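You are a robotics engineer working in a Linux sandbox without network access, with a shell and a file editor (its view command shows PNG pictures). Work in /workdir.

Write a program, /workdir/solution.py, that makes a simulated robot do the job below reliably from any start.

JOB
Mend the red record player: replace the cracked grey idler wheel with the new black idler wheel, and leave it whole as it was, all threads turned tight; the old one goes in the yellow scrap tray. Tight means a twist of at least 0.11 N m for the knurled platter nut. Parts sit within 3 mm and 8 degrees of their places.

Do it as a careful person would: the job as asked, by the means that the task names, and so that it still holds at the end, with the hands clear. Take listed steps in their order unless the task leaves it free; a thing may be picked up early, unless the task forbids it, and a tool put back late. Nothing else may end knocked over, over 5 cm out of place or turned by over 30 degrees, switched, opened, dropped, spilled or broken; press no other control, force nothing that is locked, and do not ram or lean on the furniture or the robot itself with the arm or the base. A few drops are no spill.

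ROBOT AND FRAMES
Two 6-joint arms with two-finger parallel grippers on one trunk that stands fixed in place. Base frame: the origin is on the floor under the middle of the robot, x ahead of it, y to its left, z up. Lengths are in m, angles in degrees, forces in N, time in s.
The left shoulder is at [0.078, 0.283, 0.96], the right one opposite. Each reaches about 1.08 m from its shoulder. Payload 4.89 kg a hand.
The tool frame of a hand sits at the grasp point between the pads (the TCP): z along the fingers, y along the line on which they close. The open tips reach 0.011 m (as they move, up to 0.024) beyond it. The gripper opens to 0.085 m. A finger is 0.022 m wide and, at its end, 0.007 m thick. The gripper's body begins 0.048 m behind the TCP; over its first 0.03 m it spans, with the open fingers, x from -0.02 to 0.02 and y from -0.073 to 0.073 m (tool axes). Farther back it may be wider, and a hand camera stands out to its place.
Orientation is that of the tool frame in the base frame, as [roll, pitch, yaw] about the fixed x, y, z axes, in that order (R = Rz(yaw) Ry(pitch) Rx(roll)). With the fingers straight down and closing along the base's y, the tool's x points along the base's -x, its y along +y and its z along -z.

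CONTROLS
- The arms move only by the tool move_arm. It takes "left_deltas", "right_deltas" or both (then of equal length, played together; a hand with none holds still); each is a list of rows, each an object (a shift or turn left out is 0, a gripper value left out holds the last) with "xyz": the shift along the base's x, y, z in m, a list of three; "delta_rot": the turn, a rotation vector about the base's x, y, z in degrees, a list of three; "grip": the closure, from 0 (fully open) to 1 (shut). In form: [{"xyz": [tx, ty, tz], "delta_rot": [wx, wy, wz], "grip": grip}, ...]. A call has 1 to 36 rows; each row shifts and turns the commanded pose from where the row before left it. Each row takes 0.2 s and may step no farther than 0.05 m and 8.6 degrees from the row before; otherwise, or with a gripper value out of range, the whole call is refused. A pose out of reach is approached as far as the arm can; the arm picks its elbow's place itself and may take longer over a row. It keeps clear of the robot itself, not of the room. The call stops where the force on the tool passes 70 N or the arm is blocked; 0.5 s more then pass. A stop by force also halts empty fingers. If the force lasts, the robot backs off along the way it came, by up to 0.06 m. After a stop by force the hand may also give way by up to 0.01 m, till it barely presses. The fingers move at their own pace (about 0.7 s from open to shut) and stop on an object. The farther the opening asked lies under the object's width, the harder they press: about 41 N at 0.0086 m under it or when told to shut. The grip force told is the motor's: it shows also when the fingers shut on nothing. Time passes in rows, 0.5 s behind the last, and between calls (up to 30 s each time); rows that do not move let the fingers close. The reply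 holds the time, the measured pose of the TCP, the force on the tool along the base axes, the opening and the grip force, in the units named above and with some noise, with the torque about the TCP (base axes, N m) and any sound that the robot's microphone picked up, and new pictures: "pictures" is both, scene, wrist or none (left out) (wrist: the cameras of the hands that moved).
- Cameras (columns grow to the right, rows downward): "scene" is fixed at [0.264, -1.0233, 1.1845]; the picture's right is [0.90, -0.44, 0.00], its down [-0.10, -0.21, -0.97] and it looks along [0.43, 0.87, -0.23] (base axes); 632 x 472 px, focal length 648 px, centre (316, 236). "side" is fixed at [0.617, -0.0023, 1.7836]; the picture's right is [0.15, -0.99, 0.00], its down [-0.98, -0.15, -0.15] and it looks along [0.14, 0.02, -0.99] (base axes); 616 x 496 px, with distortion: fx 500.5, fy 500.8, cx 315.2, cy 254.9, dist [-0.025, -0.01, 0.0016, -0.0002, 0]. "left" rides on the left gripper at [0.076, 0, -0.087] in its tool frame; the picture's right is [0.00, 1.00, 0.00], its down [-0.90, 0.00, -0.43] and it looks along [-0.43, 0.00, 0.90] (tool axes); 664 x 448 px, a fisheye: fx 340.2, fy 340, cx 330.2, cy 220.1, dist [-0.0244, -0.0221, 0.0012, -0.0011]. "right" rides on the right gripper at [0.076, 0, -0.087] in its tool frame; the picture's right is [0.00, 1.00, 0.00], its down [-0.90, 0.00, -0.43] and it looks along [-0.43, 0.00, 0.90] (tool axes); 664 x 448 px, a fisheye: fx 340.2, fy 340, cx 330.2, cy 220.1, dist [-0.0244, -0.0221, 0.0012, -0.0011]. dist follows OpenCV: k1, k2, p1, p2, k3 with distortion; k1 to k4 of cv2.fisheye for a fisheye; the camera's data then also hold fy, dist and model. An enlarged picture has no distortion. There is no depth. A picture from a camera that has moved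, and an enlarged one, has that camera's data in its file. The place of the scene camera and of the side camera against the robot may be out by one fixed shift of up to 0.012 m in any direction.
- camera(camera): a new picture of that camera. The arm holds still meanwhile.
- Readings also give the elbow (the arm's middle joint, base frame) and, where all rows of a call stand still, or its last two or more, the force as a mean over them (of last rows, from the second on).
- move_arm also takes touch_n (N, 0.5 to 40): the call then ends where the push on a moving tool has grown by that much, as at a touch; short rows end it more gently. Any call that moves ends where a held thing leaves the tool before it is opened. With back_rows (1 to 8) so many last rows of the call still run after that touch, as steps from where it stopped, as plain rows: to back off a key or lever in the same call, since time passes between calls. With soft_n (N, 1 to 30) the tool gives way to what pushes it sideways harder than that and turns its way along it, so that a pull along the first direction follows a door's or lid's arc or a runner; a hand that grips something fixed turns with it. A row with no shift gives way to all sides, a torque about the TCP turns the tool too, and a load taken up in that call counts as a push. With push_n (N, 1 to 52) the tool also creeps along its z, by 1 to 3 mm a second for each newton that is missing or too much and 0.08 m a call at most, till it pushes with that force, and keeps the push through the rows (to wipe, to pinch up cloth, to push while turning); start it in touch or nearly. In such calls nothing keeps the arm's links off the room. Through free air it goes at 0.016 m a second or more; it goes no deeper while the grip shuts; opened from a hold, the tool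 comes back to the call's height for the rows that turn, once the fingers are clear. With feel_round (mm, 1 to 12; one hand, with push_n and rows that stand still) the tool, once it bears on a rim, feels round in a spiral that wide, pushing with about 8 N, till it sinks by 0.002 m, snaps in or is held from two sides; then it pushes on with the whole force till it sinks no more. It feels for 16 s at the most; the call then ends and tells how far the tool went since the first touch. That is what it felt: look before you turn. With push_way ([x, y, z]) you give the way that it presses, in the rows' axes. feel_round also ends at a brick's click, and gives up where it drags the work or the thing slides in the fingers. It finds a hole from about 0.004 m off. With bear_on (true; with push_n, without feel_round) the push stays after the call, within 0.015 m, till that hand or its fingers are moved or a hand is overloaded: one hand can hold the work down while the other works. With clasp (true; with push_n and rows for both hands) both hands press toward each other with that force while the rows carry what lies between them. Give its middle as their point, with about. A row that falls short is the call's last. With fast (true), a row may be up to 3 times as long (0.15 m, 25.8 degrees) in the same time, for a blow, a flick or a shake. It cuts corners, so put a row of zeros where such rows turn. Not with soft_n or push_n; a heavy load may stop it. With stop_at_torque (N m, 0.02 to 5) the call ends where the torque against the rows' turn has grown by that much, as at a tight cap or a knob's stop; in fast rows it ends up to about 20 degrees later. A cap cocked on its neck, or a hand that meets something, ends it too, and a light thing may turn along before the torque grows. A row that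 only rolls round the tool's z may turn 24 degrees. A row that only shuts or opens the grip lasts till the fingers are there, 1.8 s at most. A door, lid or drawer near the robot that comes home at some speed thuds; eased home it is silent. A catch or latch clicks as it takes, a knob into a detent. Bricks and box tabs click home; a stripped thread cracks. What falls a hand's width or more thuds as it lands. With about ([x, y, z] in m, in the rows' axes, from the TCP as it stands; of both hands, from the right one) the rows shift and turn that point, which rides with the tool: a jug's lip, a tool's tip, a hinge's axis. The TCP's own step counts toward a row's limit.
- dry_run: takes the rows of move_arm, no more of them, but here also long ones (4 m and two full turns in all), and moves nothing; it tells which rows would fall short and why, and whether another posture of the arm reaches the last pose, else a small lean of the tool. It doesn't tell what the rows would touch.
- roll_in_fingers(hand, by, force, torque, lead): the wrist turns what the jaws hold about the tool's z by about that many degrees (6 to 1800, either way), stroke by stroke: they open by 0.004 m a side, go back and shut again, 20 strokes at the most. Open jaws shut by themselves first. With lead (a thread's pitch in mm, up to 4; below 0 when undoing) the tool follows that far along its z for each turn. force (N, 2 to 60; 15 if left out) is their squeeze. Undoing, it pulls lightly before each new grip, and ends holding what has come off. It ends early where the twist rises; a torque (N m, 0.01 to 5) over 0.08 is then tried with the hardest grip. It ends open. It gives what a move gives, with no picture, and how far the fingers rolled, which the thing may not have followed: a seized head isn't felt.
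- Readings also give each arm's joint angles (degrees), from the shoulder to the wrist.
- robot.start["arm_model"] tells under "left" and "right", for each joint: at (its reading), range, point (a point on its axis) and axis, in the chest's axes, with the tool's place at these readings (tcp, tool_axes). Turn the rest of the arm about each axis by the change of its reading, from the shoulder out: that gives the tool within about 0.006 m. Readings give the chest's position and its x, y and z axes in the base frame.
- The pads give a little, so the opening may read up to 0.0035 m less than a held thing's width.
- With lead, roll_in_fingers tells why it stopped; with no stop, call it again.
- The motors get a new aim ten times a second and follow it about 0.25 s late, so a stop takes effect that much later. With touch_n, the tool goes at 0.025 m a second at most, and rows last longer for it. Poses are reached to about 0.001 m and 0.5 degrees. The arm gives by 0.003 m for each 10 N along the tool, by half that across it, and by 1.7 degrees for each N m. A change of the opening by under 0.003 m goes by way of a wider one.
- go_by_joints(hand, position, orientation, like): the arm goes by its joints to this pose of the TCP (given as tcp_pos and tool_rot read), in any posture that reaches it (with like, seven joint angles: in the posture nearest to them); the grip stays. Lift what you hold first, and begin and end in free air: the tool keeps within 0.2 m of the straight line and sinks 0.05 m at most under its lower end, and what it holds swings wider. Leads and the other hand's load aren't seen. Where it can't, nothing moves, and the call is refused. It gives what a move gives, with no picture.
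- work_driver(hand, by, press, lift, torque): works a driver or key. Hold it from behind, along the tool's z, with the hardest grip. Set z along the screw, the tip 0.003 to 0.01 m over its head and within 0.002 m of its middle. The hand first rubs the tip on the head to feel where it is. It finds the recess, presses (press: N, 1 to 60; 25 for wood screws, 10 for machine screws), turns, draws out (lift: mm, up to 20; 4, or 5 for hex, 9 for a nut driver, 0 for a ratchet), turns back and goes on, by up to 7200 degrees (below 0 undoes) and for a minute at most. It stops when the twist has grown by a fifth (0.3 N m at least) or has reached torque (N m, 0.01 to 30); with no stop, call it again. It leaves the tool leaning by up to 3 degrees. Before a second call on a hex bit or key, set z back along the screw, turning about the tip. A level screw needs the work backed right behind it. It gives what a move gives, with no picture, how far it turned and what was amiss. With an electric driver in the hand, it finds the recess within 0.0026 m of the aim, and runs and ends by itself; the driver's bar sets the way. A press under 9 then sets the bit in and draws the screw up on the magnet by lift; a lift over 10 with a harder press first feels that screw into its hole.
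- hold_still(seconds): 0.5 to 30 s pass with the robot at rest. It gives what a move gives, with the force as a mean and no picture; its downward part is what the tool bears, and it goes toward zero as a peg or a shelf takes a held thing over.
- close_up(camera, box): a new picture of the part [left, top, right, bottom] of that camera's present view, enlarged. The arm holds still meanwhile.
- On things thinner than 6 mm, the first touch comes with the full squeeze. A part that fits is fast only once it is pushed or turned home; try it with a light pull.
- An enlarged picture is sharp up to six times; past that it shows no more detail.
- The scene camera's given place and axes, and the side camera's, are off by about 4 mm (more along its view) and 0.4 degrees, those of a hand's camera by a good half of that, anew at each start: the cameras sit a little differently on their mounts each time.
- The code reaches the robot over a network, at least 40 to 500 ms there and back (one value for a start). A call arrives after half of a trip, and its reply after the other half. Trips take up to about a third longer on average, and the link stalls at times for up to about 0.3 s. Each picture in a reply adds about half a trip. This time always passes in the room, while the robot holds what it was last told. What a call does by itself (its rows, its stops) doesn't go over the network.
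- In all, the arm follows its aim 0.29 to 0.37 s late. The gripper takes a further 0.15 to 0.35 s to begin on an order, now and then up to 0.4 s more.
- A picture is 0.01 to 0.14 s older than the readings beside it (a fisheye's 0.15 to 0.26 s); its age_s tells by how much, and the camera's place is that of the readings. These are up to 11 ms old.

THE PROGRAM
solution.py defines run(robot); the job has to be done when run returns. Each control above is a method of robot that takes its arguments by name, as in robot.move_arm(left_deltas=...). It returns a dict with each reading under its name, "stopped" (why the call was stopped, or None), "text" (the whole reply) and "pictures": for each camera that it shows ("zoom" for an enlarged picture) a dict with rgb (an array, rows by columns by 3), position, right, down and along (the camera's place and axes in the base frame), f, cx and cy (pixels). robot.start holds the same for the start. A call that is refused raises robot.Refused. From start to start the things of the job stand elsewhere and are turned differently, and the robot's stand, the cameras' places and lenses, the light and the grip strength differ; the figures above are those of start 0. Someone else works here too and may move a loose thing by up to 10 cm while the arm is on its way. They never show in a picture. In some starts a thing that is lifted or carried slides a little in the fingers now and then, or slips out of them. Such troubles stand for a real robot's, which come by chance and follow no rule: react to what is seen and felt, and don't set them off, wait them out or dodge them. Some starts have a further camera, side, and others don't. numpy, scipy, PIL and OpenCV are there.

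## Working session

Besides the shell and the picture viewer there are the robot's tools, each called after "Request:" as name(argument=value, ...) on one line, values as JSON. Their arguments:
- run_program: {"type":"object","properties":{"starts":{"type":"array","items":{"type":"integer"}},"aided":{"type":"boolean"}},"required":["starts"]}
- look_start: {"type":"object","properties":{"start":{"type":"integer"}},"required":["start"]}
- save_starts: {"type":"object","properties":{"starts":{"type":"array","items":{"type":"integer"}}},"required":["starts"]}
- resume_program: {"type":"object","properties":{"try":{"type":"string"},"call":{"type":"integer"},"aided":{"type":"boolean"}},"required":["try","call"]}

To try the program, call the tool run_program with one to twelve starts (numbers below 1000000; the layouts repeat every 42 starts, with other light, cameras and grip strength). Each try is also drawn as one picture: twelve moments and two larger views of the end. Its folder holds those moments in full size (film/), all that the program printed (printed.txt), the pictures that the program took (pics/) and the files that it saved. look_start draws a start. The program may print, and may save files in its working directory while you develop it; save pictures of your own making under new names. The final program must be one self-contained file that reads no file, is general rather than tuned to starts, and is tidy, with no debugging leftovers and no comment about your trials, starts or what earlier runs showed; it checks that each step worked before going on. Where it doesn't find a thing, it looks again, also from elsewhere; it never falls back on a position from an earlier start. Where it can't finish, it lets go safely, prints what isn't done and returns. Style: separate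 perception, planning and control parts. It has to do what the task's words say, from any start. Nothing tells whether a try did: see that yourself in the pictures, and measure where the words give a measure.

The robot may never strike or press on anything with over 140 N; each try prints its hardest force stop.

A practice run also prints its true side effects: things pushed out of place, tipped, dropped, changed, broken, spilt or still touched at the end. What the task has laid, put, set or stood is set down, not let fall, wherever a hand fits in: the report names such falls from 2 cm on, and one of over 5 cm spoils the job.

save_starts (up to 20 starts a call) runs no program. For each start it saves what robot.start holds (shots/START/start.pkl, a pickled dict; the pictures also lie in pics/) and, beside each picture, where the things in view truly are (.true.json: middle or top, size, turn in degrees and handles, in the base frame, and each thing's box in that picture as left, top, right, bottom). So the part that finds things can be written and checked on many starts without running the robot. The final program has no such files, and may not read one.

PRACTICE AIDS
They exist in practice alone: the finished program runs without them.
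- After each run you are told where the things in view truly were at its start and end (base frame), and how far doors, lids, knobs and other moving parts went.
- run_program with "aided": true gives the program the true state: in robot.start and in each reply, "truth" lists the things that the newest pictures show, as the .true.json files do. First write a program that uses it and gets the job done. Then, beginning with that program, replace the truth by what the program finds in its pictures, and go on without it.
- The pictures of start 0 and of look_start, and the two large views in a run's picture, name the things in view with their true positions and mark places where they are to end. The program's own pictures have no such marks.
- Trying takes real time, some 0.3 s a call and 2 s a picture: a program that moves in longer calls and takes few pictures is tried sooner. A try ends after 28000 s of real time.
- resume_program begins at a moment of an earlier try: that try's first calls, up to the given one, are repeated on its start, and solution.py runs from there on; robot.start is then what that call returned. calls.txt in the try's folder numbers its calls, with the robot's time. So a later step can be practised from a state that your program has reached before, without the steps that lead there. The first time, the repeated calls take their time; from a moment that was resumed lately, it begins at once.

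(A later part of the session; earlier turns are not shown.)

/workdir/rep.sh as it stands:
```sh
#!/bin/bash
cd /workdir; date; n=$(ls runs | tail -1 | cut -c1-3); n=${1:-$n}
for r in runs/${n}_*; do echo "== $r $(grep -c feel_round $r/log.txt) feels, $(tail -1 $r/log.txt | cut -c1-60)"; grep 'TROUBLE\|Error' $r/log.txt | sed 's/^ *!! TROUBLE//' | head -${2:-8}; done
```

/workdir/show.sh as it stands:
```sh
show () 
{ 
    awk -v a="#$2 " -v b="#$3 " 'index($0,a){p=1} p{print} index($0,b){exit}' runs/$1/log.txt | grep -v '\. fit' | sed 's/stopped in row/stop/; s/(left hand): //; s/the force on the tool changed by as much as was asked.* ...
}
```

Request:
run_program(starts=[1,3,4,7,8,9,11,12,13,14,15,17], aided=true)

```text
start 1: the program ran to its end; ended at 468 s after 213 calls; force stops 0; side effects: none; picture: runs/022_start1/film.png
truly, at the start (base frame, m): red record player middle [0.843, 0.26, 0.78], turned -122.0 degrees; black idler wheel middle [1.005, -0.012, 0.743], turned 112.0 degrees; record platter middle [0.86, 0.287, 0.802], turned -122.0 degrees; knurled platter nut middle [0.86, 0.287, 0.828], turned -122.0 degrees; player scrap top [0.768, -0.034, 0.734], turned -86.0 degrees
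truly, at the end (base frame, m): red record player middle [0.843, 0.26, 0.78], turned -122.0 degrees; black idler wheel middle [0.803, 0.274, 0.787], turned 132.0 degrees; record platter middle [0.86, 0.287, 0.802], turned -119.0 degrees; knurled platter nut middle [0.86, 0.287, 0.828], turned 33.0 degrees; cracked grey idler wheel middle [0.77, -0.037, 0.738], turned -137.0 degrees; player scrap top [0.768, -0.034, 0.734], turned -86.0 degrees

start 3: the program ran to its end; ended at 450 s after 206 calls; force stops 0; side effects: none; picture: runs/022_start3/film.png
truly, at the start (base frame, m): red record player middle [0.761, 0.161, 0.78], turned -91.0 degrees; black idler wheel middle [0.931, -0.001, 0.734], turned -121.0 degrees; record platter middle [0.761, 0.193, 0.802], turned -91.0 degrees; knurled platter nut middle [0.761, 0.193, 0.828], turned -91.0 degrees; player scrap top [0.731, -0.072, 0.734], turned -106.0 degrees; yellow scrap tray middle [0.731, -0.072, 0.744], turned -106.0 degrees; new spares board middle [0.894, -0.146, 0.734], turned -86.0 degrees
truly, at the end (base frame, m): red record player middle [0.761, 0.161, 0.78], turned -91.0 degrees; black idler wheel middle [0.719, 0.152, 0.787], turned -127.0 degrees; record platter middle [0.762, 0.193, 0.802], turned -91.0 degrees; knurled platter nut middle [0.761, 0.193, 0.828], turned 49.0 degrees; cracked grey idler wheel middle [0.732, -0.072, 0.738], turned -126.0 degrees; player scrap top [0.731, -0.072, 0.734], turned -106.0 degrees

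start 4: the program ran to its end; ended at 450 s after 210 calls; force stops 0; side effects: none; picture: runs/022_start4/film.png
truly, at the start (base frame, m): red record player middle [0.891, 0.138, 0.78], turned -78.0 degrees; black idler wheel middle [0.9, -0.249, 0.743], turned 135.0 degrees; record platter middle [0.885, 0.169, 0.802], turned -78.0 degrees; knurled platter nut middle [0.885, 0.169, 0.828], turned -78.0 degrees; player scrap top [0.756, -0.15, 0.734], turned -104.0 degrees; yellow scrap tray middle [0.756, -0.15, 0.744], turned -104.0 degrees; new spares board middle [0.951, -0.186, 0.734], turned -91.0 degrees
truly, at the end (base frame, m): red record player middle [0.891, 0.138, 0.78], turned -78.0 degrees; black idler wheel middle [0.853, 0.121, 0.787], turned 152.0 degrees; record platter middle [0.885, 0.17, 0.802], turned -78.0 degrees; white idler cap middle [0.853, 0.12, 0.797], turned -78.0 degrees; knurled platter nut middle [0.885, 0.169, 0.828], turned 71.0 degrees; cracked grey idler wheel middle [0.759, -0.152, 0.738], turned -129.0 degrees; player scrap top [0.756, -0.15, 0.734], turned -104.0 degrees; yellow scrap tray middle [0.756, -0.15, 0.744], turned -104.0 degrees

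start 7: the program ran to its end; ended at 495 s after 215 calls; force stops 0; side effects: none; picture: runs/022_start7/film.png
truly, at the start (base frame, m): red record player middle [0.851, 0.225, 0.78], turned -110.0 degrees; black idler wheel middle [0.901, -0.147, 0.743], turned 121.0 degrees; record platter middle [0.862, 0.255, 0.802], turned -110.0 degrees; knurled platter nut middle [0.862, 0.255, 0.828], turned -110.0 degrees; player scrap top [0.749, -0.105, 0.734], turned -108.0 degrees; yellow scrap tray middle [0.749, -0.105, 0.744], turned -108.0 degrees
truly, at the end (base frame, m): red record player middle [0.851, 0.225, 0.78], turned -110.0 degrees; black idler wheel middle [0.809, 0.231, 0.787], turned 131.0 degrees; record platter middle [0.861, 0.256, 0.802], turned -110.0 degrees; knurled platter nut middle [0.862, 0.256, 0.828], turned 26.0 degrees; cracked grey idler wheel middle [0.753, -0.105, 0.738], turned -127.0 degrees; player scrap top [0.749, -0.105, 0.734], turned -108.0 degrees

start 8: the program ran to its end; ended at 510 s after 218 calls; force stops 0; side effects: none; picture: runs/022_start8/film.png
truly, at the start (base frame, m): red record player middle [0.839, 0.129, 0.78], turned -54.0 degrees; black idler wheel middle [0.917, -0.126, 0.743], turned -112.0 degrees; record platter middle [0.82, 0.155, 0.802], turned -54.0 degrees; knurled platter nut middle [0.82, 0.155, 0.828], turned -54.0 degrees; player scrap top [0.75, -0.155, 0.734], turned -102.0 degrees; yellow scrap tray middle [0.75, -0.155, 0.744], turned -102.0 degrees
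truly, at the end (base frame, m): red record player middle [0.839, 0.129, 0.78], turned -54.0 degrees; black idler wheel middle [0.811, 0.097, 0.787], turned -102.0 degrees; record platter middle [0.82, 0.155, 0.802], turned -53.0 degrees; white idler cap middle [0.811, 0.097, 0.797], turned -53.0 degrees; knurled platter nut middle [0.82, 0.155, 0.828], turned 87.0 degrees; cracked grey idler wheel middle [0.752, -0.157, 0.738], turned -130.0 degrees; player scrap top [0.75, -0.155, 0.734], turned -102.0 degrees; yellow scrap tray middle [0.75, -0.155, 0.744], turned -102.0 degrees

start 9: the program ran to its end; ended at 507 s after 221 calls; force stops 0; side effects: none; picture: runs/022_start9/film.png
truly, at the start (base frame, m): red record player middle [0.809, 0.158, 0.78], turned -124.0 degrees; black idler wheel middle [0.855, -0.193, 0.743], turned -100.0 degrees; record platter middle [0.827, 0.184, 0.802], turned -124.0 degrees; knurled platter nut middle [0.827, 0.184, 0.828], turned -124.0 degrees; player scrap top [0.708, -0.129, 0.734], turned -117.0 degrees; yellow scrap tray middle [0.708, -0.129, 0.744], turned -117.0 degrees
truly, at the end (base frame, m): red record player middle [0.809, 0.158, 0.78], turned -124.0 degrees; black idler wheel middle [0.769, 0.173, 0.787], turned -100.0 degrees; record platter middle [0.827, 0.184, 0.802], turned -124.0 degrees; knurled platter nut middle [0.827, 0.184, 0.828], turned -75.0 degrees; cracked grey idler wheel middle [0.71, -0.13, 0.738], turned -130.0 degrees; player scrap top [0.708, -0.129, 0.734], turned -117.0 degrees; yellow scrap tray middle [0.708, -0.129, 0.744], turned -117.0 degrees

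start 11: the program ran to its end; ended at 453 s after 211 calls; force stops 0; side effects: none; picture: runs/022_start11/film.png
truly, at the start (base frame, m): red record player middle [0.859, 0.159, 0.78], turned -67.0 degrees; black idler wheel middle [0.934, -0.06, 0.743], turned 40.0 degrees; record platter middle [0.846, 0.188, 0.802], turned -67.0 degrees; knurled platter nut middle [0.846, 0.188, 0.828], turned -67.0 degrees; player scrap top [0.756, -0.144, 0.734], turned -89.0 degrees; yellow scrap tray middle [0.756, -0.144, 0.744], turned -89.0 degrees
truly, at the end (base frame, m): red record player middle [0.859, 0.159, 0.78], turned -67.0 degrees; black idler wheel middle [0.824, 0.134, 0.787], turned 46.0 degrees; record platter middle [0.846, 0.188, 0.802], turned -67.0 degrees; white idler cap middle [0.825, 0.134, 0.797], turned -66.0 degrees; knurled platter nut middle [0.846, 0.188, 0.828], turned 71.0 degrees; cracked grey idler wheel middle [0.76, -0.148, 0.738], turned -130.0 degrees; player scrap top [0.756, -0.144, 0.734], turned -89.0 degrees; yellow scrap tray middle [0.756, -0.144, 0.744], turned -89.0 degrees

start 12: the program ran to its end; ended at 451 s after 217 calls; force stops 0; side effects: none; picture: runs/022_start12/film.png
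truly, at the start (base frame, m): red record player middle [0.797, 0.117, 0.78], turned -72.0 degrees; black idler wheel middle [0.928, -0.092, 0.734], turned 10.0 degrees; record platter middle [0.787, 0.147, 0.802], turned -72.0 degrees; knurled platter nut middle [0.787, 0.147, 0.828], turned -72.0 degrees; player scrap top [0.704, -0.202, 0.734], turned -64.0 degrees; yellow scrap tray middle [0.704, -0.202, 0.744], turned -64.0 degrees
truly, at the end (base frame, m): red record player middle [0.797, 0.117, 0.78], turned -72.0 degrees; black idler wheel middle [0.761, 0.095, 0.787], turned 22.0 degrees; record platter middle [0.787, 0.147, 0.802], turned -71.0 degrees; white idler cap middle [0.761, 0.095, 0.797], turned -93.0 degrees; knurled platter nut middle [0.787, 0.147, 0.828], turned 70.0 degrees; cracked grey idler wheel middle [0.707, -0.207, 0.738], turned -140.0 degrees; player scrap top [0.704, -0.202, 0.734], turned -64.0 degrees; yellow scrap tray middle [0.704, -0.202, 0.744], turned -64.0 degrees

start 13: the program ran to its end; ended at 447 s after 208 calls; force stops 0; side effects: none; picture: runs/022_start13/film.png
truly, at the start (base frame, m): red record player middle [0.829, 0.147, 0.78], turned -44.0 degrees; black idler wheel middle [0.998, -0.153, 0.734], turned -66.0 degrees; record platter middle [0.806, 0.169, 0.802], turned -44.0 degrees; knurled platter nut middle [0.806, 0.169, 0.828], turned -44.0 degrees; player scrap top [0.738, -0.171, 0.734], turned -113.0 degrees; yellow scrap tray middle [0.738, -0.171, 0.744], turned -113.0 degrees
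truly, at the end (base frame, m): red record player middle [0.83, 0.147, 0.78], turned -44.0 degrees; black idler wheel middle [0.807, 0.11, 0.787], turned -56.0 degrees; record platter middle [0.806, 0.169, 0.802], turned -44.0 degrees; white idler cap middle [0.808, 0.111, 0.797], turned -45.0 degrees; knurled platter nut middle [0.806, 0.169, 0.828], turned 107.0 degrees; cracked grey idler wheel middle [0.742, -0.173, 0.738], turned -131.0 degrees; player scrap top [0.738, -0.171, 0.734], turned -113.0 degrees; yellow scrap tray middle [0.738, -0.171, 0.744], turned -113.0 degrees

start 14: the program ran to its end; ended at 483 s after 215 calls; force stops 0; side effects: none; picture: runs/022_start14/film.png
truly, at the start (base frame, m): red record player middle [0.841, 0.204, 0.78], turned -62.0 degrees; black idler wheel middle [0.857, -0.056, 0.743], turned 129.0 degrees; record platter middle [0.826, 0.233, 0.802], turned -62.0 degrees; knurled platter nut middle [0.826, 0.233, 0.828], turned -62.0 degrees; player scrap top [0.695, -0.067, 0.734], turned -97.0 degrees; yellow scrap tray middle [0.695, -0.067, 0.744], turned -97.0 degrees
truly, at the end (base frame, m): red record player middle [0.841, 0.204, 0.78], turned -62.0 degrees; black idler wheel middle [0.809, 0.176, 0.787], turned 134.0 degrees; record platter middle [0.826, 0.233, 0.802], turned -62.0 degrees; white idler cap middle [0.809, 0.176, 0.797], turned -63.0 degrees; knurled platter nut middle [0.826, 0.233, 0.828], turned 71.0 degrees; cracked grey idler wheel middle [0.696, -0.067, 0.738], turned -127.0 degrees; player scrap top [0.695, -0.067, 0.734], turned -97.0 degrees

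start 15: the program ran to its end; ended at 476 s after 219 calls; force stops 0; side effects: none; picture: runs/022_start15/film.png
truly, at the start (base frame, m): red record player middle [0.871, 0.155, 0.78], turned -121.0 degrees; black idler wheel middle [0.948, -0.126, 0.743], turned 60.0 degrees; record platter middle [0.887, 0.182, 0.802], turned -121.0 degrees; knurled platter nut middle [0.887, 0.182, 0.828], turned -121.0 degrees; player scrap top [0.765, -0.189, 0.734], turned -102.0 degrees; yellow scrap tray middle [0.765, -0.189, 0.744], turned -102.0 degrees
truly, at the end (base frame, m): red record player middle [0.87, 0.155, 0.78], turned -121.0 degrees; black idler wheel middle [0.83, 0.168, 0.787], turned 67.0 degrees; record platter middle [0.886, 0.183, 0.802], turned -120.0 degrees; knurled platter nut middle [0.887, 0.182, 0.828], turned 29.0 degrees; cracked grey idler wheel middle [0.77, -0.192, 0.738], turned -131.0 degrees; player scrap top [0.765, -0.189, 0.734], turned -102.0 degrees; yellow scrap tray middle [0.765, -0.189, 0.744], turned -102.0 degrees

start 17: the program ran to its end; ended at 452 s after 211 calls; force stops 0; side effects: none; picture: runs/022_start17/film.png
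truly, at the start (base frame, m): red record player middle [0.854, 0.136, 0.78], turned -90.0 degrees; black idler wheel middle [0.94, -0.119, 0.743], turned 89.0 degrees; record platter middle [0.854, 0.168, 0.802], turned -90.0 degrees; knurled platter nut middle [0.854, 0.168, 0.828], turned -90.0 degrees; player scrap top [0.758, -0.15, 0.734], turned -84.0 degrees; yellow scrap tray middle [0.758, -0.15, 0.744], turned -84.0 degrees; new spares board middle [0.909, -0.099, 0.734], turned -90.0 degrees
truly, at the end (base frame, m): red record player middle [0.854, 0.136, 0.78], turned -90.0 degrees; black idler wheel middle [0.813, 0.126, 0.787], turned 100.0 degrees; record platter middle [0.854, 0.168, 0.802], turned -90.0 degrees; white idler cap middle [0.813, 0.126, 0.797], turned -92.0 degrees; knurled platter nut middle [0.854, 0.168, 0.828], turned 35.0 degrees; cracked grey idler wheel middle [0.761, -0.154, 0.738], turned -129.0 degrees; player scrap top [0.758, -0.15, 0.734], turned -84.0 degrees; yellow scrap tray middle [0.758, -0.15, 0.744], turned -84.0 degrees
```

```bash
cd /workdir && ./rep.sh 022; cat runs/022_*/printed.txt; for r in runs/022_*; do echo -n "$r: "; sed -n '/> nip_up/,/= nip_up/p' $r/log.txt | grep -o 'tz [-0-9.]*' | cut -c4- | tr '\n' ' '; echo; done
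```

```text
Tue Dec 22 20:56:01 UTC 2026
== runs/022_start1 1 feels, cpu 11.745728637
== runs/022_start11 0 feels, cpu 10.743810653
== runs/022_start12 1 feels, cpu 12.997070271
 the black idler wheel is not where it was @call 26
== runs/022_start13 0 feels, cpu 10.804601503
== runs/022_start14 1 feels, cpu 11.241314236
== runs/022_start15 0 feels, cpu 14.183742486
 the grey idler wheel slipped out of the fingers @call 107
== runs/022_start17 0 feels, cpu 11.805404533
== runs/022_start3 0 feels, cpu 10.971000866
== runs/022_start4 0 feels, cpu 11.975316421
== runs/022_start7 0 feels, cpu 13.23606535
 the platter nut is not where it was @call 156
== runs/022_start8 0 feels, cpu 12.161070873
 the platter slipped out of the fingers @call 147
== runs/022_start9 0 feels, cpu 11.261817072
runs/022_start1: 0.17 0.12 0.15 0.17 0.19 0.14 0.2 0.16 0.18 0.2 0.19 0.31 
runs/022_start11: 0.11 0.1 0.15 0.17 0.15 0.17 0.16 0.13 0.17 0.18 0.19 0.23 0.29 
runs/022_start12: 0.12 0.14 0.17 0.16 0.2 0.19 0.21 0.2 0.19 0.2 0.23 0.33 
runs/022_start13: 0.19 0.16 0.17 0.17 0.18 0.16 0.2 0.17 0.17 0.2 0.29 
runs/022_start14: 0.12 0.14 0.16 0.19 0.16 0.15 0.19 0.18 0.21 0.18 0.2 0.41 
runs/022_start15: 0.17 0.16 0.12 0.18 0.18 0.18 0.18 0.2 0.2 0.18 0.22 0.37 
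runs/022_start17: 0.13 0.09 0.15 0.2 0.19 0.2 0.22 0.23 0.15 0.21 0.15 0.35 
runs/022_start3: 0.13 0.16 0.17 0.2 0.2 0.2 0.2 0.17 0.19 0.29 
runs/022_start4: 0.12 0.14 0.2 0.19 0.2 0.19 0.16 0.2 0.15 0.2 0.2 0.34 
runs/022_start7: 0.14 0.16 0.14 0.2 0.16 0.18 0.16 0.21 0.2 0.2 0.27 
runs/022_start8: 0.12 0.16 0.15 0.13 0.15 0.2 0.22 0.21 0.21 0.22 0.22 0.39 
runs/022_start9: 0.18 0.2 0.15 0.18 0.22 0.22 0.18 0.22 0.29 
```

```bash
cd /workdir && . ./show.sh; f(){ grep -v '^ *> \(take\|bring\|pick\|approach\|look_c\)\|= look_\|= follow\|= approach' | sed 's/^ *//' | cut -c1-190; }; show 022_start15 104 118 | f; echo; show 022_start8 145 156 | f; echo; show 022_start7 155 162 | f; echo; show 022_start12 25 32 | f
```

```text
#104 t234 l 4  F[830.5 169.5 816.7] y-31 t0 f [-0.5, -0.7, -0.3] tz 0.0 gap 58.1  
#105 t236 l 5 {'touch_n': 4.0} F[830.8 169.2 805. ] y-31 t0 f [-0.1, 0.3, -0.6] tz -0.01 gap 58.1  
#106 t238 l 2  F[830.5 168.2 804.8] y-31 t0 f [-2.2, -0.6, 0.1] tz -0.01 gap 44.0  
> note_post grey idler wheel P[830.4 169.3 790.6] t0.0
#107 t240 l 7 {'touch_n': 25.0} F[830.8 168.8 828.3] y-31 t0 f [0.0, -0.6, 0.2] tz 0.0 gap 0.2 stop 7 the held thing left the tool
!! TROUBLE the grey idler wheel slipped out of the fingers @call 107
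> free_hands
#108 t242 l 2  F[830.3 169.1 848.9] y-31 t0 f [0.2, -0.3, -0.7] tz -0.02 gap 0.2  
> scrap_old_wheel
> search grey idler wheel
> look_at left [830.3 169.2 729.6] 0.3
#109 t244 l 7  F[845.7 163.8 936.5] y-18 t0 f [-0.1, 0.0, -0.2] tz 0.01 gap 84.9  
#110 camera {'camera': 'left'}
> identify left . grey idler wheel [0.7431, 0.7896]
= spot_candidates [P[829.7 168.4 789.6] t0.0, P[956.2 413.5 743.1] t0.0, P[907.2 181.5 743.1] t0.0]
#111 close_up {'camera': 'left', 'box': [274, 99, 379, 204]}
T cracked grey idler wheel [0.83, 0.167, 0.787] [0.782, 0.791]
= recognise_part P[830.1 168.5 791.2] t1.5
= identify P[830.1 168.5 791.2] t1.5
#112 t249 l 8  F[831.3 169.6 840.6] y-31 t1 f [-0.4, 0.0, 0.8] tz 0.02 gap 58.0  
#113 close_up {'camera': 'left', 'box': [248, 160, 406, 318]}
T cracked grey idler wheel [0.83, 0.167, 0.787] [0.782, 0.791]
#114 t251 l 4  F[830.2 169.1 816.9] y-31 t0 f [0.6, 0.0, -0.3] tz -0.01 gap 58.0  
#115 t253 l 5 {'touch_n': 4.0} F[829.8 168.5 804.2] y-31 t0 f [0.5, -0.6, 0.1] tz 0.0 gap 58.0  
#116 t255 l 2  F[830.2 168.3 804.5] y-31 t0 f [-0.5, -0.3, 0.2] tz -0.01 gap 44.1  
> note_post grey idler wheel P[830.2 168.7 790.6] t0.0
#117 t257 l 7 {'touch_n': 25.0} F[830.  167.9 830.4] y-31 t0 f [-0.7, -0.7, -0.7] tz -0.02 gap 44.1  
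> look_at left [ 766.6 -193.8  744. ] 0.21
#118 t262 l 18  F[ 768.8 -194.9  868. ] y-41 t15 f [-0.4, -0.3, -1.1] tz 0.0 gap 44.1  

#145 t334 l 7 {'touch_n': 4.0} F[725.  349.8 778.6] y36 t0 f [-0.5, 0.7, 0.0] tz 0.0 gap 51.7  
#146 t336 l 2  F[725.  349.8 779. ] y36 t0 f [-2.2, 0.6, 2.3] tz -0.05 gap 38.2  
> lower_onto_post 36.12 0.0035
#147 t338 l 19  F[725.7 348.6 885.7] y36 t0 f [0.0, 0.2, -0.5] tz 0.02 gap 0.1 stop 9 the held thing left the tool
!! TROUBLE the platter slipped out of the fingers @call 147
> free_hands
> put_on platter
> search platter
> look_at left [725.5 348.5 729.8] 0.3
#148 t341 l 11  F[742.  346.7 937.4] y-6 t0 f [-0.2, 0.0, 1.0] tz 0.0 gap 85.2  
#149 camera {'camera': 'left'}
> identify left . platter [0.7713, 0.8178]
= spot_candidates [P[724.2 345.7 771.3] t0.0, P[823.2  77.2 771.3] t0.0, P[792.2 175.5 817.8] t0.0]
#150 close_up {'camera': 'left', 'box': [280, 102, 369, 191]}
T record platter [0.726, 0.346, 0.748] [0.73, 0.767]
= recognise_part P[725.3 347.7 767.3] t1.0
= identify P[725.3 347.7 767.3] t1.0
#151 t346 l 11  F[726.3 347.1 814.4] y36 t1 f [-0.4, 0.6, -0.3] tz -0.02 gap 51.4  
#152 close_up {'camera': 'left', 'box': [255, 173, 401, 318]}
T record platter [0.726, 0.346, 0.748] [0.73, 0.767]
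#153 t348 l 4  F[725.3 347.6 794.1] y36 t0 f [0.4, 0.0, 0.0] tz 0.03 gap 51.4  
#154 t351 l 7 {'touch_n': 4.0} F[725.9 347.8 779. ] y36 t0 f [0.0, -0.6, -0.7] tz 0.04 gap 51.4  
#155 t353 l 2  F[726.  347.5 779.4] y36 t0 f [-1.9, -0.4, 1.7] tz 0.09 gap 38.1  
> lower_onto_post 36.12 0.0035
#156 t358 l 19  F[819.1 157.7 888.2] y36 t0 f [0.0, -0.6, -3.7] tz -0.02 gap 38.1  

#155 t352 l 14  F[712.4 300.9 791. ] y-20 t0 f [0.2, -0.3, -0.1] tz -0.03 gap 39.5  
#156 close_up {'camera': 'left', 'box': [270, 181, 388, 299]}
!! TROUBLE the platter nut is not where it was @call 156
> free_hands
#157 t354 l 2  F[712.9 300.4 810.6] y-20 t0 f [-0.1, 0.1, -0.2] tz 0.02 gap 39.5  
> start_nut
> search platter nut
> look_at left [712.9 300.8 729.7] 0.3
#158 t356 l 8  F[728.7 298.3 937.5] y-10 t0 f [-0.4, -0.5, -0.2] tz 0.01 gap 85.1  
#159 camera {'camera': 'left'}
> identify left . platter nut [0.7472, 0.7937, 0.8297]
= spot_candidates [P[679.1 356.5 747.2] t0.0, P[747.3 197.3 793.7] t0.0, P[1017.1  303.5  747.2] t0.0]
#160 close_up {'camera': 'left', 'box': [355, 55, 422, 122]}
T knurled platter nut [0.679, 0.358, 0.736] [0.73, 0.743]
= recognise_part P[680.7 358.  741.1] t3.2
= identify P[680.7 358.  741.1] t3.2
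#161 t362 l 11  F[681.4 360.6 790.9] y-10 t3 f [-1.2, 0.0, -0.3] tz 0.0 gap 39.2  
#162 close_up {'camera': 'left', 'box': [271, 180, 388, 297]}

#25 t50 r 17  F[923.4 -94.5 786.6] y21 t10 f [0.6, 0.3, -0.4] tz 0.0 gap 57.9  
#26 close_up {'camera': 'right', 'box': [250, 157, 406, 314]}
!! TROUBLE the black idler wheel is not where it was @call 26
> free_hands
#27 t51 r 2  F[922.2 -94.3 806.1] y21 t10 f [-0.6, -0.4, -0.3] tz 0.01 gap 58.2  
> search black idler wheel
> look_at right [931.3 -92.4 729.6] 0.3
#28 t54 r 8  F[912.9 -97.4 935.1] y21 t10 f [-0.6, -0.6, 0.8] tz 0.0 gap 85.2  
#29 camera {'camera': 'right'}
> identify right . black idler wheel [0.7431, 0.7896]
= spot_candidates [P[ 884.6 -125.8  743.1] t0.0, P[1036.5 -259.7  789.6] t0.0, P[793.5  31.3 789.6] t0.0]
#30 close_up {'camera': 'right', 'box': [263, 29, 356, 122]}
T black idler wheel [0.887, -0.126, 0.734] [0.73, 0.739]
= recognise_part P[ 886.6 -125.6  737.9] t0.6
= identify P[ 886.6 -125.6  737.9] t0.6
#31 t59 r 9  F[ 885.8 -125.8  786.8] y10 t1 f [-0.1, -0.8, -0.2] tz 0.03 gap 58.4  
#32 close_up {'camera': 'right', 'box': [251, 162, 409, 319]}
```

View /workdir/runs/022_start8/film.png

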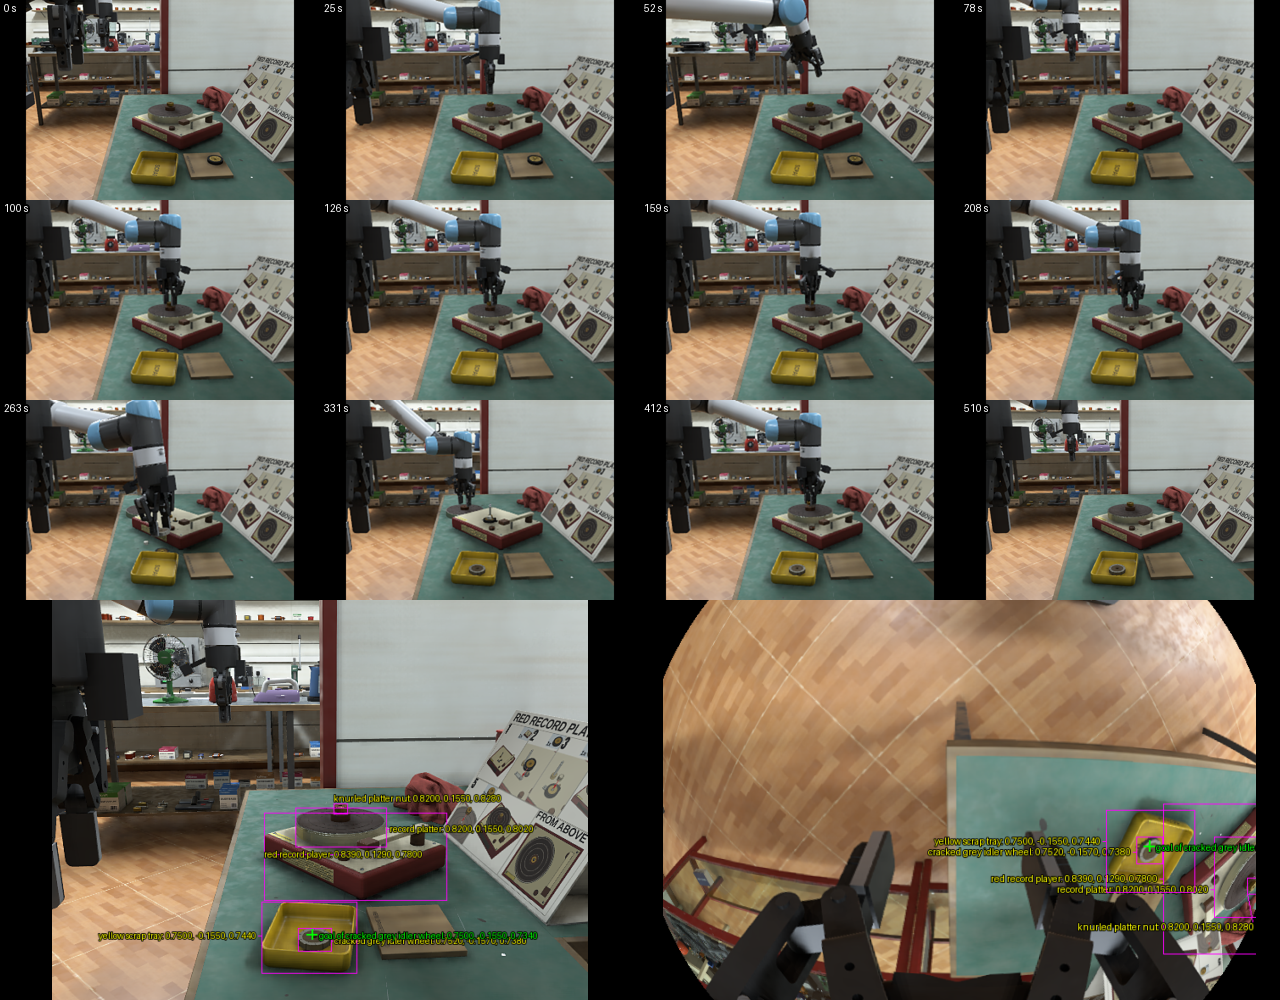

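Request:
run_program(starts=[19,20,22,23,24,25,26,28,29,31,44,58], aided=true)

```text
start 19: the program ran to its end; ended at 533 s after 225 calls; force stops 0; side effects: none; picture: runs/023_start19/film.png
truly, at the start (base frame, m): red record player middle [0.845, 0.143, 0.78], turned -90.0 degrees; black idler wheel middle [0.894, -0.159, 0.743], turned -118.0 degrees; record platter middle [0.845, 0.175, 0.802], turned -90.0 degrees; knurled platter nut middle [0.845, 0.175, 0.828], turned -90.0 degrees; player scrap top [0.779, -0.222, 0.734], turned -81.0 degrees; yellow scrap tray middle [0.779, -0.222, 0.744], turned -81.0 degrees
truly, at the end (base frame, m): red record player middle [0.845, 0.143, 0.78], turned -90.0 degrees; black idler wheel middle [0.804, 0.133, 0.787], turned -112.0 degrees; record platter middle [0.845, 0.175, 0.802], turned -90.0 degrees; knurled platter nut middle [0.845, 0.175, 0.828], turned 55.0 degrees; cracked grey idler wheel middle [0.787, -0.228, 0.738], turned -132.0 degrees; player scrap top [0.779, -0.222, 0.734], turned -81.0 degrees; yellow scrap tray middle [0.779, -0.222, 0.744], turned -81.0 degrees

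start 20: the program ran to its end; ended at 456 s after 208 calls; force stops 0; side effects: none; picture: runs/023_start20/film.png
truly, at the start (base frame, m): red record player middle [0.923, 0.154, 0.78], turned -88.0 degrees; black idler wheel middle [0.932, -0.186, 0.743], turned 159.0 degrees; record platter middle [0.922, 0.186, 0.802], turned -88.0 degrees; knurled platter nut middle [0.922, 0.186, 0.828], turned -88.0 degrees; player scrap top [0.788, -0.081, 0.734], turned -95.0 degrees; yellow scrap tray middle [0.788, -0.081, 0.744], turned -95.0 degrees
truly, at the end (base frame, m): red record player middle [0.923, 0.154, 0.78], turned -88.0 degrees; black idler wheel middle [0.882, 0.143, 0.787], turned 163.0 degrees; record platter middle [0.922, 0.186, 0.802], turned -89.0 degrees; white idler cap middle [0.882, 0.144, 0.797], turned -89.0 degrees; knurled platter nut middle [0.922, 0.186, 0.828], turned 58.0 degrees; cracked grey idler wheel middle [0.79, -0.085, 0.738], turned -125.0 degrees; player scrap top [0.788, -0.081, 0.734], turned -95.0 degrees

start 22: the program ran to its end; ended at 468 s after 219 calls; force stops 0; side effects: none; picture: runs/023_start22/film.png
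truly, at the start (base frame, m): red record player middle [0.822, 0.179, 0.78], turned -157.0 degrees; black idler wheel middle [0.89, -0.156, 0.743], turned -173.0 degrees; record platter middle [0.852, 0.191, 0.802], turned -157.0 degrees; knurled platter nut middle [0.852, 0.191, 0.828], turned -157.0 degrees; player scrap top [0.741, -0.181, 0.734], turned -98.0 degrees; yellow scrap tray middle [0.741, -0.181, 0.744], turned -98.0 degrees; new spares board middle [0.9, -0.118, 0.734], turned -88.0 degrees
truly, at the end (base frame, m): red record player middle [0.822, 0.179, 0.78], turned -157.0 degrees; black idler wheel middle [0.798, 0.214, 0.787], turned -166.0 degrees; record platter middle [0.852, 0.191, 0.802], turned -157.0 degrees; white idler cap middle [0.798, 0.213, 0.797], turned -158.0 degrees; knurled platter nut middle [0.852, 0.191, 0.828], turned -11.0 degrees; cracked grey idler wheel middle [0.745, -0.186, 0.738], turned -132.0 degrees; player scrap top [0.741, -0.181, 0.734], turned -98.0 degrees; yellow scrap tray middle [0.741, -0.181, 0.744], turned -98.0 degrees

start 23: the program ran to its end; ended at 485 s after 210 calls; force stops 0; side effects: none; picture: runs/023_start23/film.png
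truly, at the start (base frame, m): red record player middle [0.88, 0.127, 0.78], turned -101.0 degrees; black idler wheel middle [0.992, -0.092, 0.734], turned 179.0 degrees; record platter middle [0.886, 0.158, 0.802], turned -101.0 degrees; knurled platter nut middle [0.886, 0.158, 0.828], turned -101.0 degrees; player scrap top [0.779, -0.18, 0.734], turned -67.0 degrees; yellow scrap tray middle [0.779, -0.18, 0.744], turned -67.0 degrees
truly, at the end (base frame, m): red record player middle [0.879, 0.127, 0.78], turned -101.0 degrees; black idler wheel middle [0.837, 0.126, 0.787], turned -174.0 degrees; record platter middle [0.886, 0.159, 0.802], turned -101.0 degrees; knurled platter nut middle [0.886, 0.158, 0.828], turned 34.0 degrees; cracked grey idler wheel middle [0.785, -0.185, 0.738], turned -130.0 degrees; player scrap top [0.779, -0.18, 0.734], turned -67.0 degrees; yellow scrap tray middle [0.779, -0.18, 0.744], turned -67.0 degrees

start 24: the program ran to its end; ended at 479 s after 215 calls; force stops 0; side effects: none; picture: runs/023_start24/film.png
truly, at the start (base frame, m): red record player middle [0.801, 0.146, 0.78], turned -110.0 degrees; black idler wheel middle [0.968, -0.152, 0.734], turned -177.0 degrees; record platter middle [0.812, 0.176, 0.802], turned -110.0 degrees; knurled platter nut middle [0.812, 0.176, 0.828], turned -110.0 degrees; player scrap top [0.698, -0.151, 0.734], turned -79.0 degrees; yellow scrap tray middle [0.698, -0.151, 0.744], turned -79.0 degrees; new spares board middle [0.887, -0.151, 0.734], turned -89.0 degrees
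truly, at the end (base frame, m): red record player middle [0.801, 0.146, 0.78], turned -110.0 degrees; black idler wheel middle [0.759, 0.151, 0.787], turned -160.0 degrees; record platter middle [0.812, 0.176, 0.802], turned -110.0 degrees; knurled platter nut middle [0.812, 0.176, 0.828], turned 34.0 degrees; cracked grey idler wheel middle [0.7, -0.154, 0.738], turned -132.0 degrees; player scrap top [0.698, -0.151, 0.734], turned -79.0 degrees; yellow scrap tray middle [0.698, -0.151, 0.744], turned -79.0 degrees

start 25: the program ran to its end; ended at 472 s after 211 calls; force stops 0; side effects: none; picture: runs/023_start25/film.png
truly, at the start (base frame, m): red record player middle [0.909, 0.255, 0.78], turned -63.0 degrees; black idler wheel middle [0.923, -0.083, 0.743], turned -80.0 degrees; record platter middle [0.894, 0.283, 0.802], turned -63.0 degrees; knurled platter nut middle [0.894, 0.283, 0.828], turned -63.0 degrees; player scrap top [0.763, -0.073, 0.734], turned -74.0 degrees; yellow scrap tray middle [0.763, -0.073, 0.744], turned -74.0 degrees
truly, at the end (base frame, m): red record player middle [0.909, 0.255, 0.78], turned -63.0 degrees; black idler wheel middle [0.876, 0.227, 0.787], turned -73.0 degrees; record platter middle [0.894, 0.283, 0.802], turned -63.0 degrees; white idler cap middle [0.876, 0.227, 0.797], turned -62.0 degrees; knurled platter nut middle [0.894, 0.283, 0.828], turned 70.0 degrees; cracked grey idler wheel middle [0.765, -0.076, 0.738], turned -138.0 degrees; player scrap top [0.763, -0.073, 0.734], turned -74.0 degrees

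start 26: the program ran to its end; ended at 499 s after 216 calls; force stops 0; side effects: none; picture: runs/023_start26/film.png
truly, at the start (base frame, m): red record player middle [0.834, 0.17, 0.78], turned -137.0 degrees; black idler wheel middle [0.98, -0.067, 0.734], turned 87.0 degrees; record platter middle [0.857, 0.192, 0.802], turned -137.0 degrees; knurled platter nut middle [0.857, 0.192, 0.828], turned -137.0 degrees; player scrap top [0.733, -0.121, 0.734], turned -84.0 degrees; yellow scrap tray middle [0.733, -0.121, 0.744], turned -84.0 degrees
truly, at the end (base frame, m): red record player middle [0.834, 0.17, 0.78], turned -137.0 degrees; black idler wheel middle [0.799, 0.193, 0.787], turned 96.0 degrees; record platter middle [0.857, 0.192, 0.802], turned -137.0 degrees; knurled platter nut middle [0.857, 0.192, 0.828], turned -1.0 degrees; cracked grey idler wheel middle [0.736, -0.123, 0.738], turned -129.0 degrees; player scrap top [0.733, -0.121, 0.734], turned -84.0 degrees; yellow scrap tray middle [0.733, -0.121, 0.744], turned -84.0 degrees

start 28: the program ran to its end; ended at 462 s after 207 calls; force stops 0; side effects: none; picture: runs/023_start28/film.png
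truly, at the start (base frame, m): red record player middle [0.759, 0.15, 0.78], turned -89.0 degrees; black idler wheel middle [0.915, -0.048, 0.734], turned -11.0 degrees; record platter middle [0.758, 0.182, 0.802], turned -89.0 degrees; knurled platter nut middle [0.758, 0.182, 0.828], turned -89.0 degrees; player scrap top [0.707, -0.168, 0.734], turned -97.0 degrees; yellow scrap tray middle [0.707, -0.168, 0.744], turned -97.0 degrees; new spares board middle [0.888, -0.196, 0.734], turned -120.0 degrees
truly, at the end (base frame, m): red record player middle [0.759, 0.15, 0.78], turned -89.0 degrees; black idler wheel middle [0.718, 0.14, 0.787], turned -10.0 degrees; record platter middle [0.758, 0.183, 0.802], turned -89.0 degrees; white idler cap middle [0.717, 0.141, 0.797], turned -90.0 degrees; knurled platter nut middle [0.758, 0.182, 0.828], turned 49.0 degrees; cracked grey idler wheel middle [0.709, -0.17, 0.738], turned -132.0 degrees; player scrap top [0.707, -0.168, 0.734], turned -97.0 degrees; yellow scrap tray middle [0.707, -0.168, 0.744], turned -97.0 degrees

start 29: the program ran to its end; ended at 526 s after 231 calls; force stops 0; side effects: none; picture: runs/023_start29/film.png
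truly, at the start (base frame, m): red record player middle [0.79, 0.119, 0.78], turned -86.0 degrees; black idler wheel middle [0.872, -0.09, 0.743], turned 112.0 degrees; record platter middle [0.788, 0.151, 0.802], turned -86.0 degrees; knurled platter nut middle [0.788, 0.151, 0.828], turned -86.0 degrees; player scrap top [0.723, -0.127, 0.734], turned -91.0 degrees; yellow scrap tray middle [0.723, -0.127, 0.744], turned -91.0 degrees
truly, at the end (base frame, m): red record player middle [0.79, 0.119, 0.78], turned -86.0 degrees; black idler wheel middle [0.749, 0.107, 0.787], turned 107.0 degrees; record platter middle [0.787, 0.151, 0.802], turned -86.0 degrees; white idler cap middle [0.749, 0.107, 0.797], turned -86.0 degrees; knurled platter nut middle [0.788, 0.151, 0.828], turned -23.0 degrees; cracked grey idler wheel middle [0.725, -0.131, 0.738], turned -132.0 degrees; player scrap top [0.723, -0.127, 0.734], turned -91.0 degrees; yellow scrap tray middle [0.723, -0.127, 0.744], turned -91.0 degrees

start 31: the program ran to its end; ended at 490 s after 219 calls; force stops 0; side effects: none; picture: runs/023_start31/film.png
truly, at the start (base frame, m): red record player middle [0.831, 0.109, 0.78], turned -92.0 degrees; black idler wheel middle [0.871, -0.207, 0.743], turned 165.0 degrees; record platter middle [0.832, 0.141, 0.802], turned -92.0 degrees; knurled platter nut middle [0.832, 0.141, 0.828], turned -92.0 degrees; player scrap top [0.733, -0.22, 0.734], turned -112.0 degrees; yellow scrap tray middle [0.733, -0.22, 0.744], turned -112.0 degrees
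truly, at the end (base frame, m): red record player middle [0.83, 0.109, 0.78], turned -92.0 degrees; black idler wheel middle [0.789, 0.101, 0.787], turned 165.0 degrees; record platter middle [0.831, 0.141, 0.802], turned -90.0 degrees; white idler cap middle [0.789, 0.101, 0.797], turned -70.0 degrees; knurled platter nut middle [0.832, 0.141, 0.828], turned 34.0 degrees; cracked grey idler wheel middle [0.736, -0.225, 0.738], turned -133.0 degrees; player scrap top [0.733, -0.22, 0.734], turned -112.0 degrees; yellow scrap tray middle [0.733, -0.22, 0.744], turned -112.0 degrees

start 44: the program ran to its end; ended at 469 s after 223 calls; force stops 0; side effects: none; picture: runs/023_start44/film.png
truly, at the start (base frame, m): red record player middle [0.877, 0.137, 0.78], turned -46.0 degrees; black idler wheel middle [0.967, -0.117, 0.734], turned -116.0 degrees; record platter middle [0.855, 0.16, 0.802], turned -46.0 degrees; knurled platter nut middle [0.855, 0.16, 0.828], turned -46.0 degrees; player scrap top [0.767, -0.233, 0.734], turned -113.0 degrees; yellow scrap tray middle [0.767, -0.233, 0.744], turned -113.0 degrees
truly, at the end (base frame, m): red record player middle [0.877, 0.137, 0.78], turned -46.0 degrees; black idler wheel middle [0.854, 0.102, 0.787], turned -110.0 degrees; record platter middle [0.855, 0.161, 0.802], turned -47.0 degrees; white idler cap middle [0.854, 0.102, 0.797], turned -48.0 degrees; knurled platter nut middle [0.855, 0.16, 0.828], turned 178.0 degrees; cracked grey idler wheel middle [0.772, -0.239, 0.738], turned -133.0 degrees; player scrap top [0.767, -0.234, 0.734], turned -113.0 degrees; yellow scrap tray middle [0.767, -0.234, 0.744], turned -113.0 degrees

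start 58: the program ran to its end; ended at 457 s after 210 calls; force stops 0; side effects: none; picture: runs/023_start58/film.png
truly, at the start (base frame, m): red record player middle [0.841, 0.184, 0.78], turned -119.0 degrees; black idler wheel middle [1.006, -0.066, 0.734], turned 141.0 degrees; record platter middle [0.857, 0.212, 0.802], turned -119.0 degrees; knurled platter nut middle [0.857, 0.212, 0.828], turned -119.0 degrees; player scrap top [0.749, -0.146, 0.734], turned -94.0 degrees; yellow scrap tray middle [0.749, -0.146, 0.744], turned -94.0 degrees
truly, at the end (base frame, m): red record player middle [0.841, 0.184, 0.78], turned -119.0 degrees; black idler wheel middle [0.8, 0.196, 0.787], turned 148.0 degrees; record platter middle [0.857, 0.212, 0.802], turned -120.0 degrees; knurled platter nut middle [0.857, 0.212, 0.828], turned 35.0 degrees; cracked grey idler wheel middle [0.752, -0.148, 0.738], turned -130.0 degrees; player scrap top [0.749, -0.146, 0.734], turned -94.0 degrees; yellow scrap tray middle [0.749, -0.146, 0.744], turned -94.0 degrees
```

```bash
cd /workdir && ./rep.sh 023; cat runs/023_*/printed.txt; for r in runs/023_*; do echo -n "$r: "; sed -n '/> nip_up/,/= nip_up/p' $r/log.txt | grep -o 'tz [-0-9.]*' | cut -c4- | tail -4 | tr '\n' ' '; echo -n " strokes "; sed -n '/> tighten_nut/,$p' $r/log.txt | grep -c stop_at_torque; done; cp solution.py solution_023.py; cp -r src src_bak023
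```

```text
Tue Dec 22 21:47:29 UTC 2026
== runs/023_start19 0 feels, cpu 10.21278827
 the platter nut is not where it was @call 155
== runs/023_start20 0 feels, cpu 9.131689634
== runs/023_start22 1 feels, cpu 9.782182284
 the platter is not where it was @call 144
== runs/023_start23 0 feels, cpu 9.197008121
== runs/023_start24 2 feels, cpu 9.073699431
== runs/023_start25 1 feels, cpu 9.486059139
== runs/023_start26 2 feels, cpu 8.689456142
== runs/023_start28 1 feels, cpu 8.962865041
== runs/023_start29 0 feels, cpu 10.847937548
 the platter nut slipped out of the fingers @call 77
 the left arm was stopped on its way @call 78
 the platter is not where it was @call 161
== runs/023_start31 0 feels, cpu 10.020888402
 the platter slipped out of the fingers @call 148
== runs/023_start44 1 feels, cpu 11.512477949
 the platter nut slipped out of the fingers @call 78
== runs/023_start58 0 feels, cpu 9.17708707
runs/023_start19: 0.04 0.13 0.18 0.36  strokes 7
runs/023_start20: 0.17 0.2 0.22 0.32  strokes 7
runs/023_start22: 0.22 0.17 0.18 0.28  strokes 7
runs/023_start23: 0.22 0.2 0.22 0.29  strokes 7
runs/023_start24: 0.18 0.22 0.19 0.35  strokes 7
runs/023_start25: 0.15 0.18 0.19 0.31  strokes 7
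runs/023_start26: 0.22 0.17 0.21 0.31  strokes 7
runs/023_start28: 0.17 0.19 0.22 0.42  strokes 7
runs/023_start29: 0.23 0.21 0.17 0.32  strokes 7
runs/023_start31: 0.23 0.18 0.19 0.27  strokes 7
runs/023_start44: 0.23 0.17 0.19 0.35  strokes 7
runs/023_start58: 0.18 0.21 0.15 0.32  strokes 7
```

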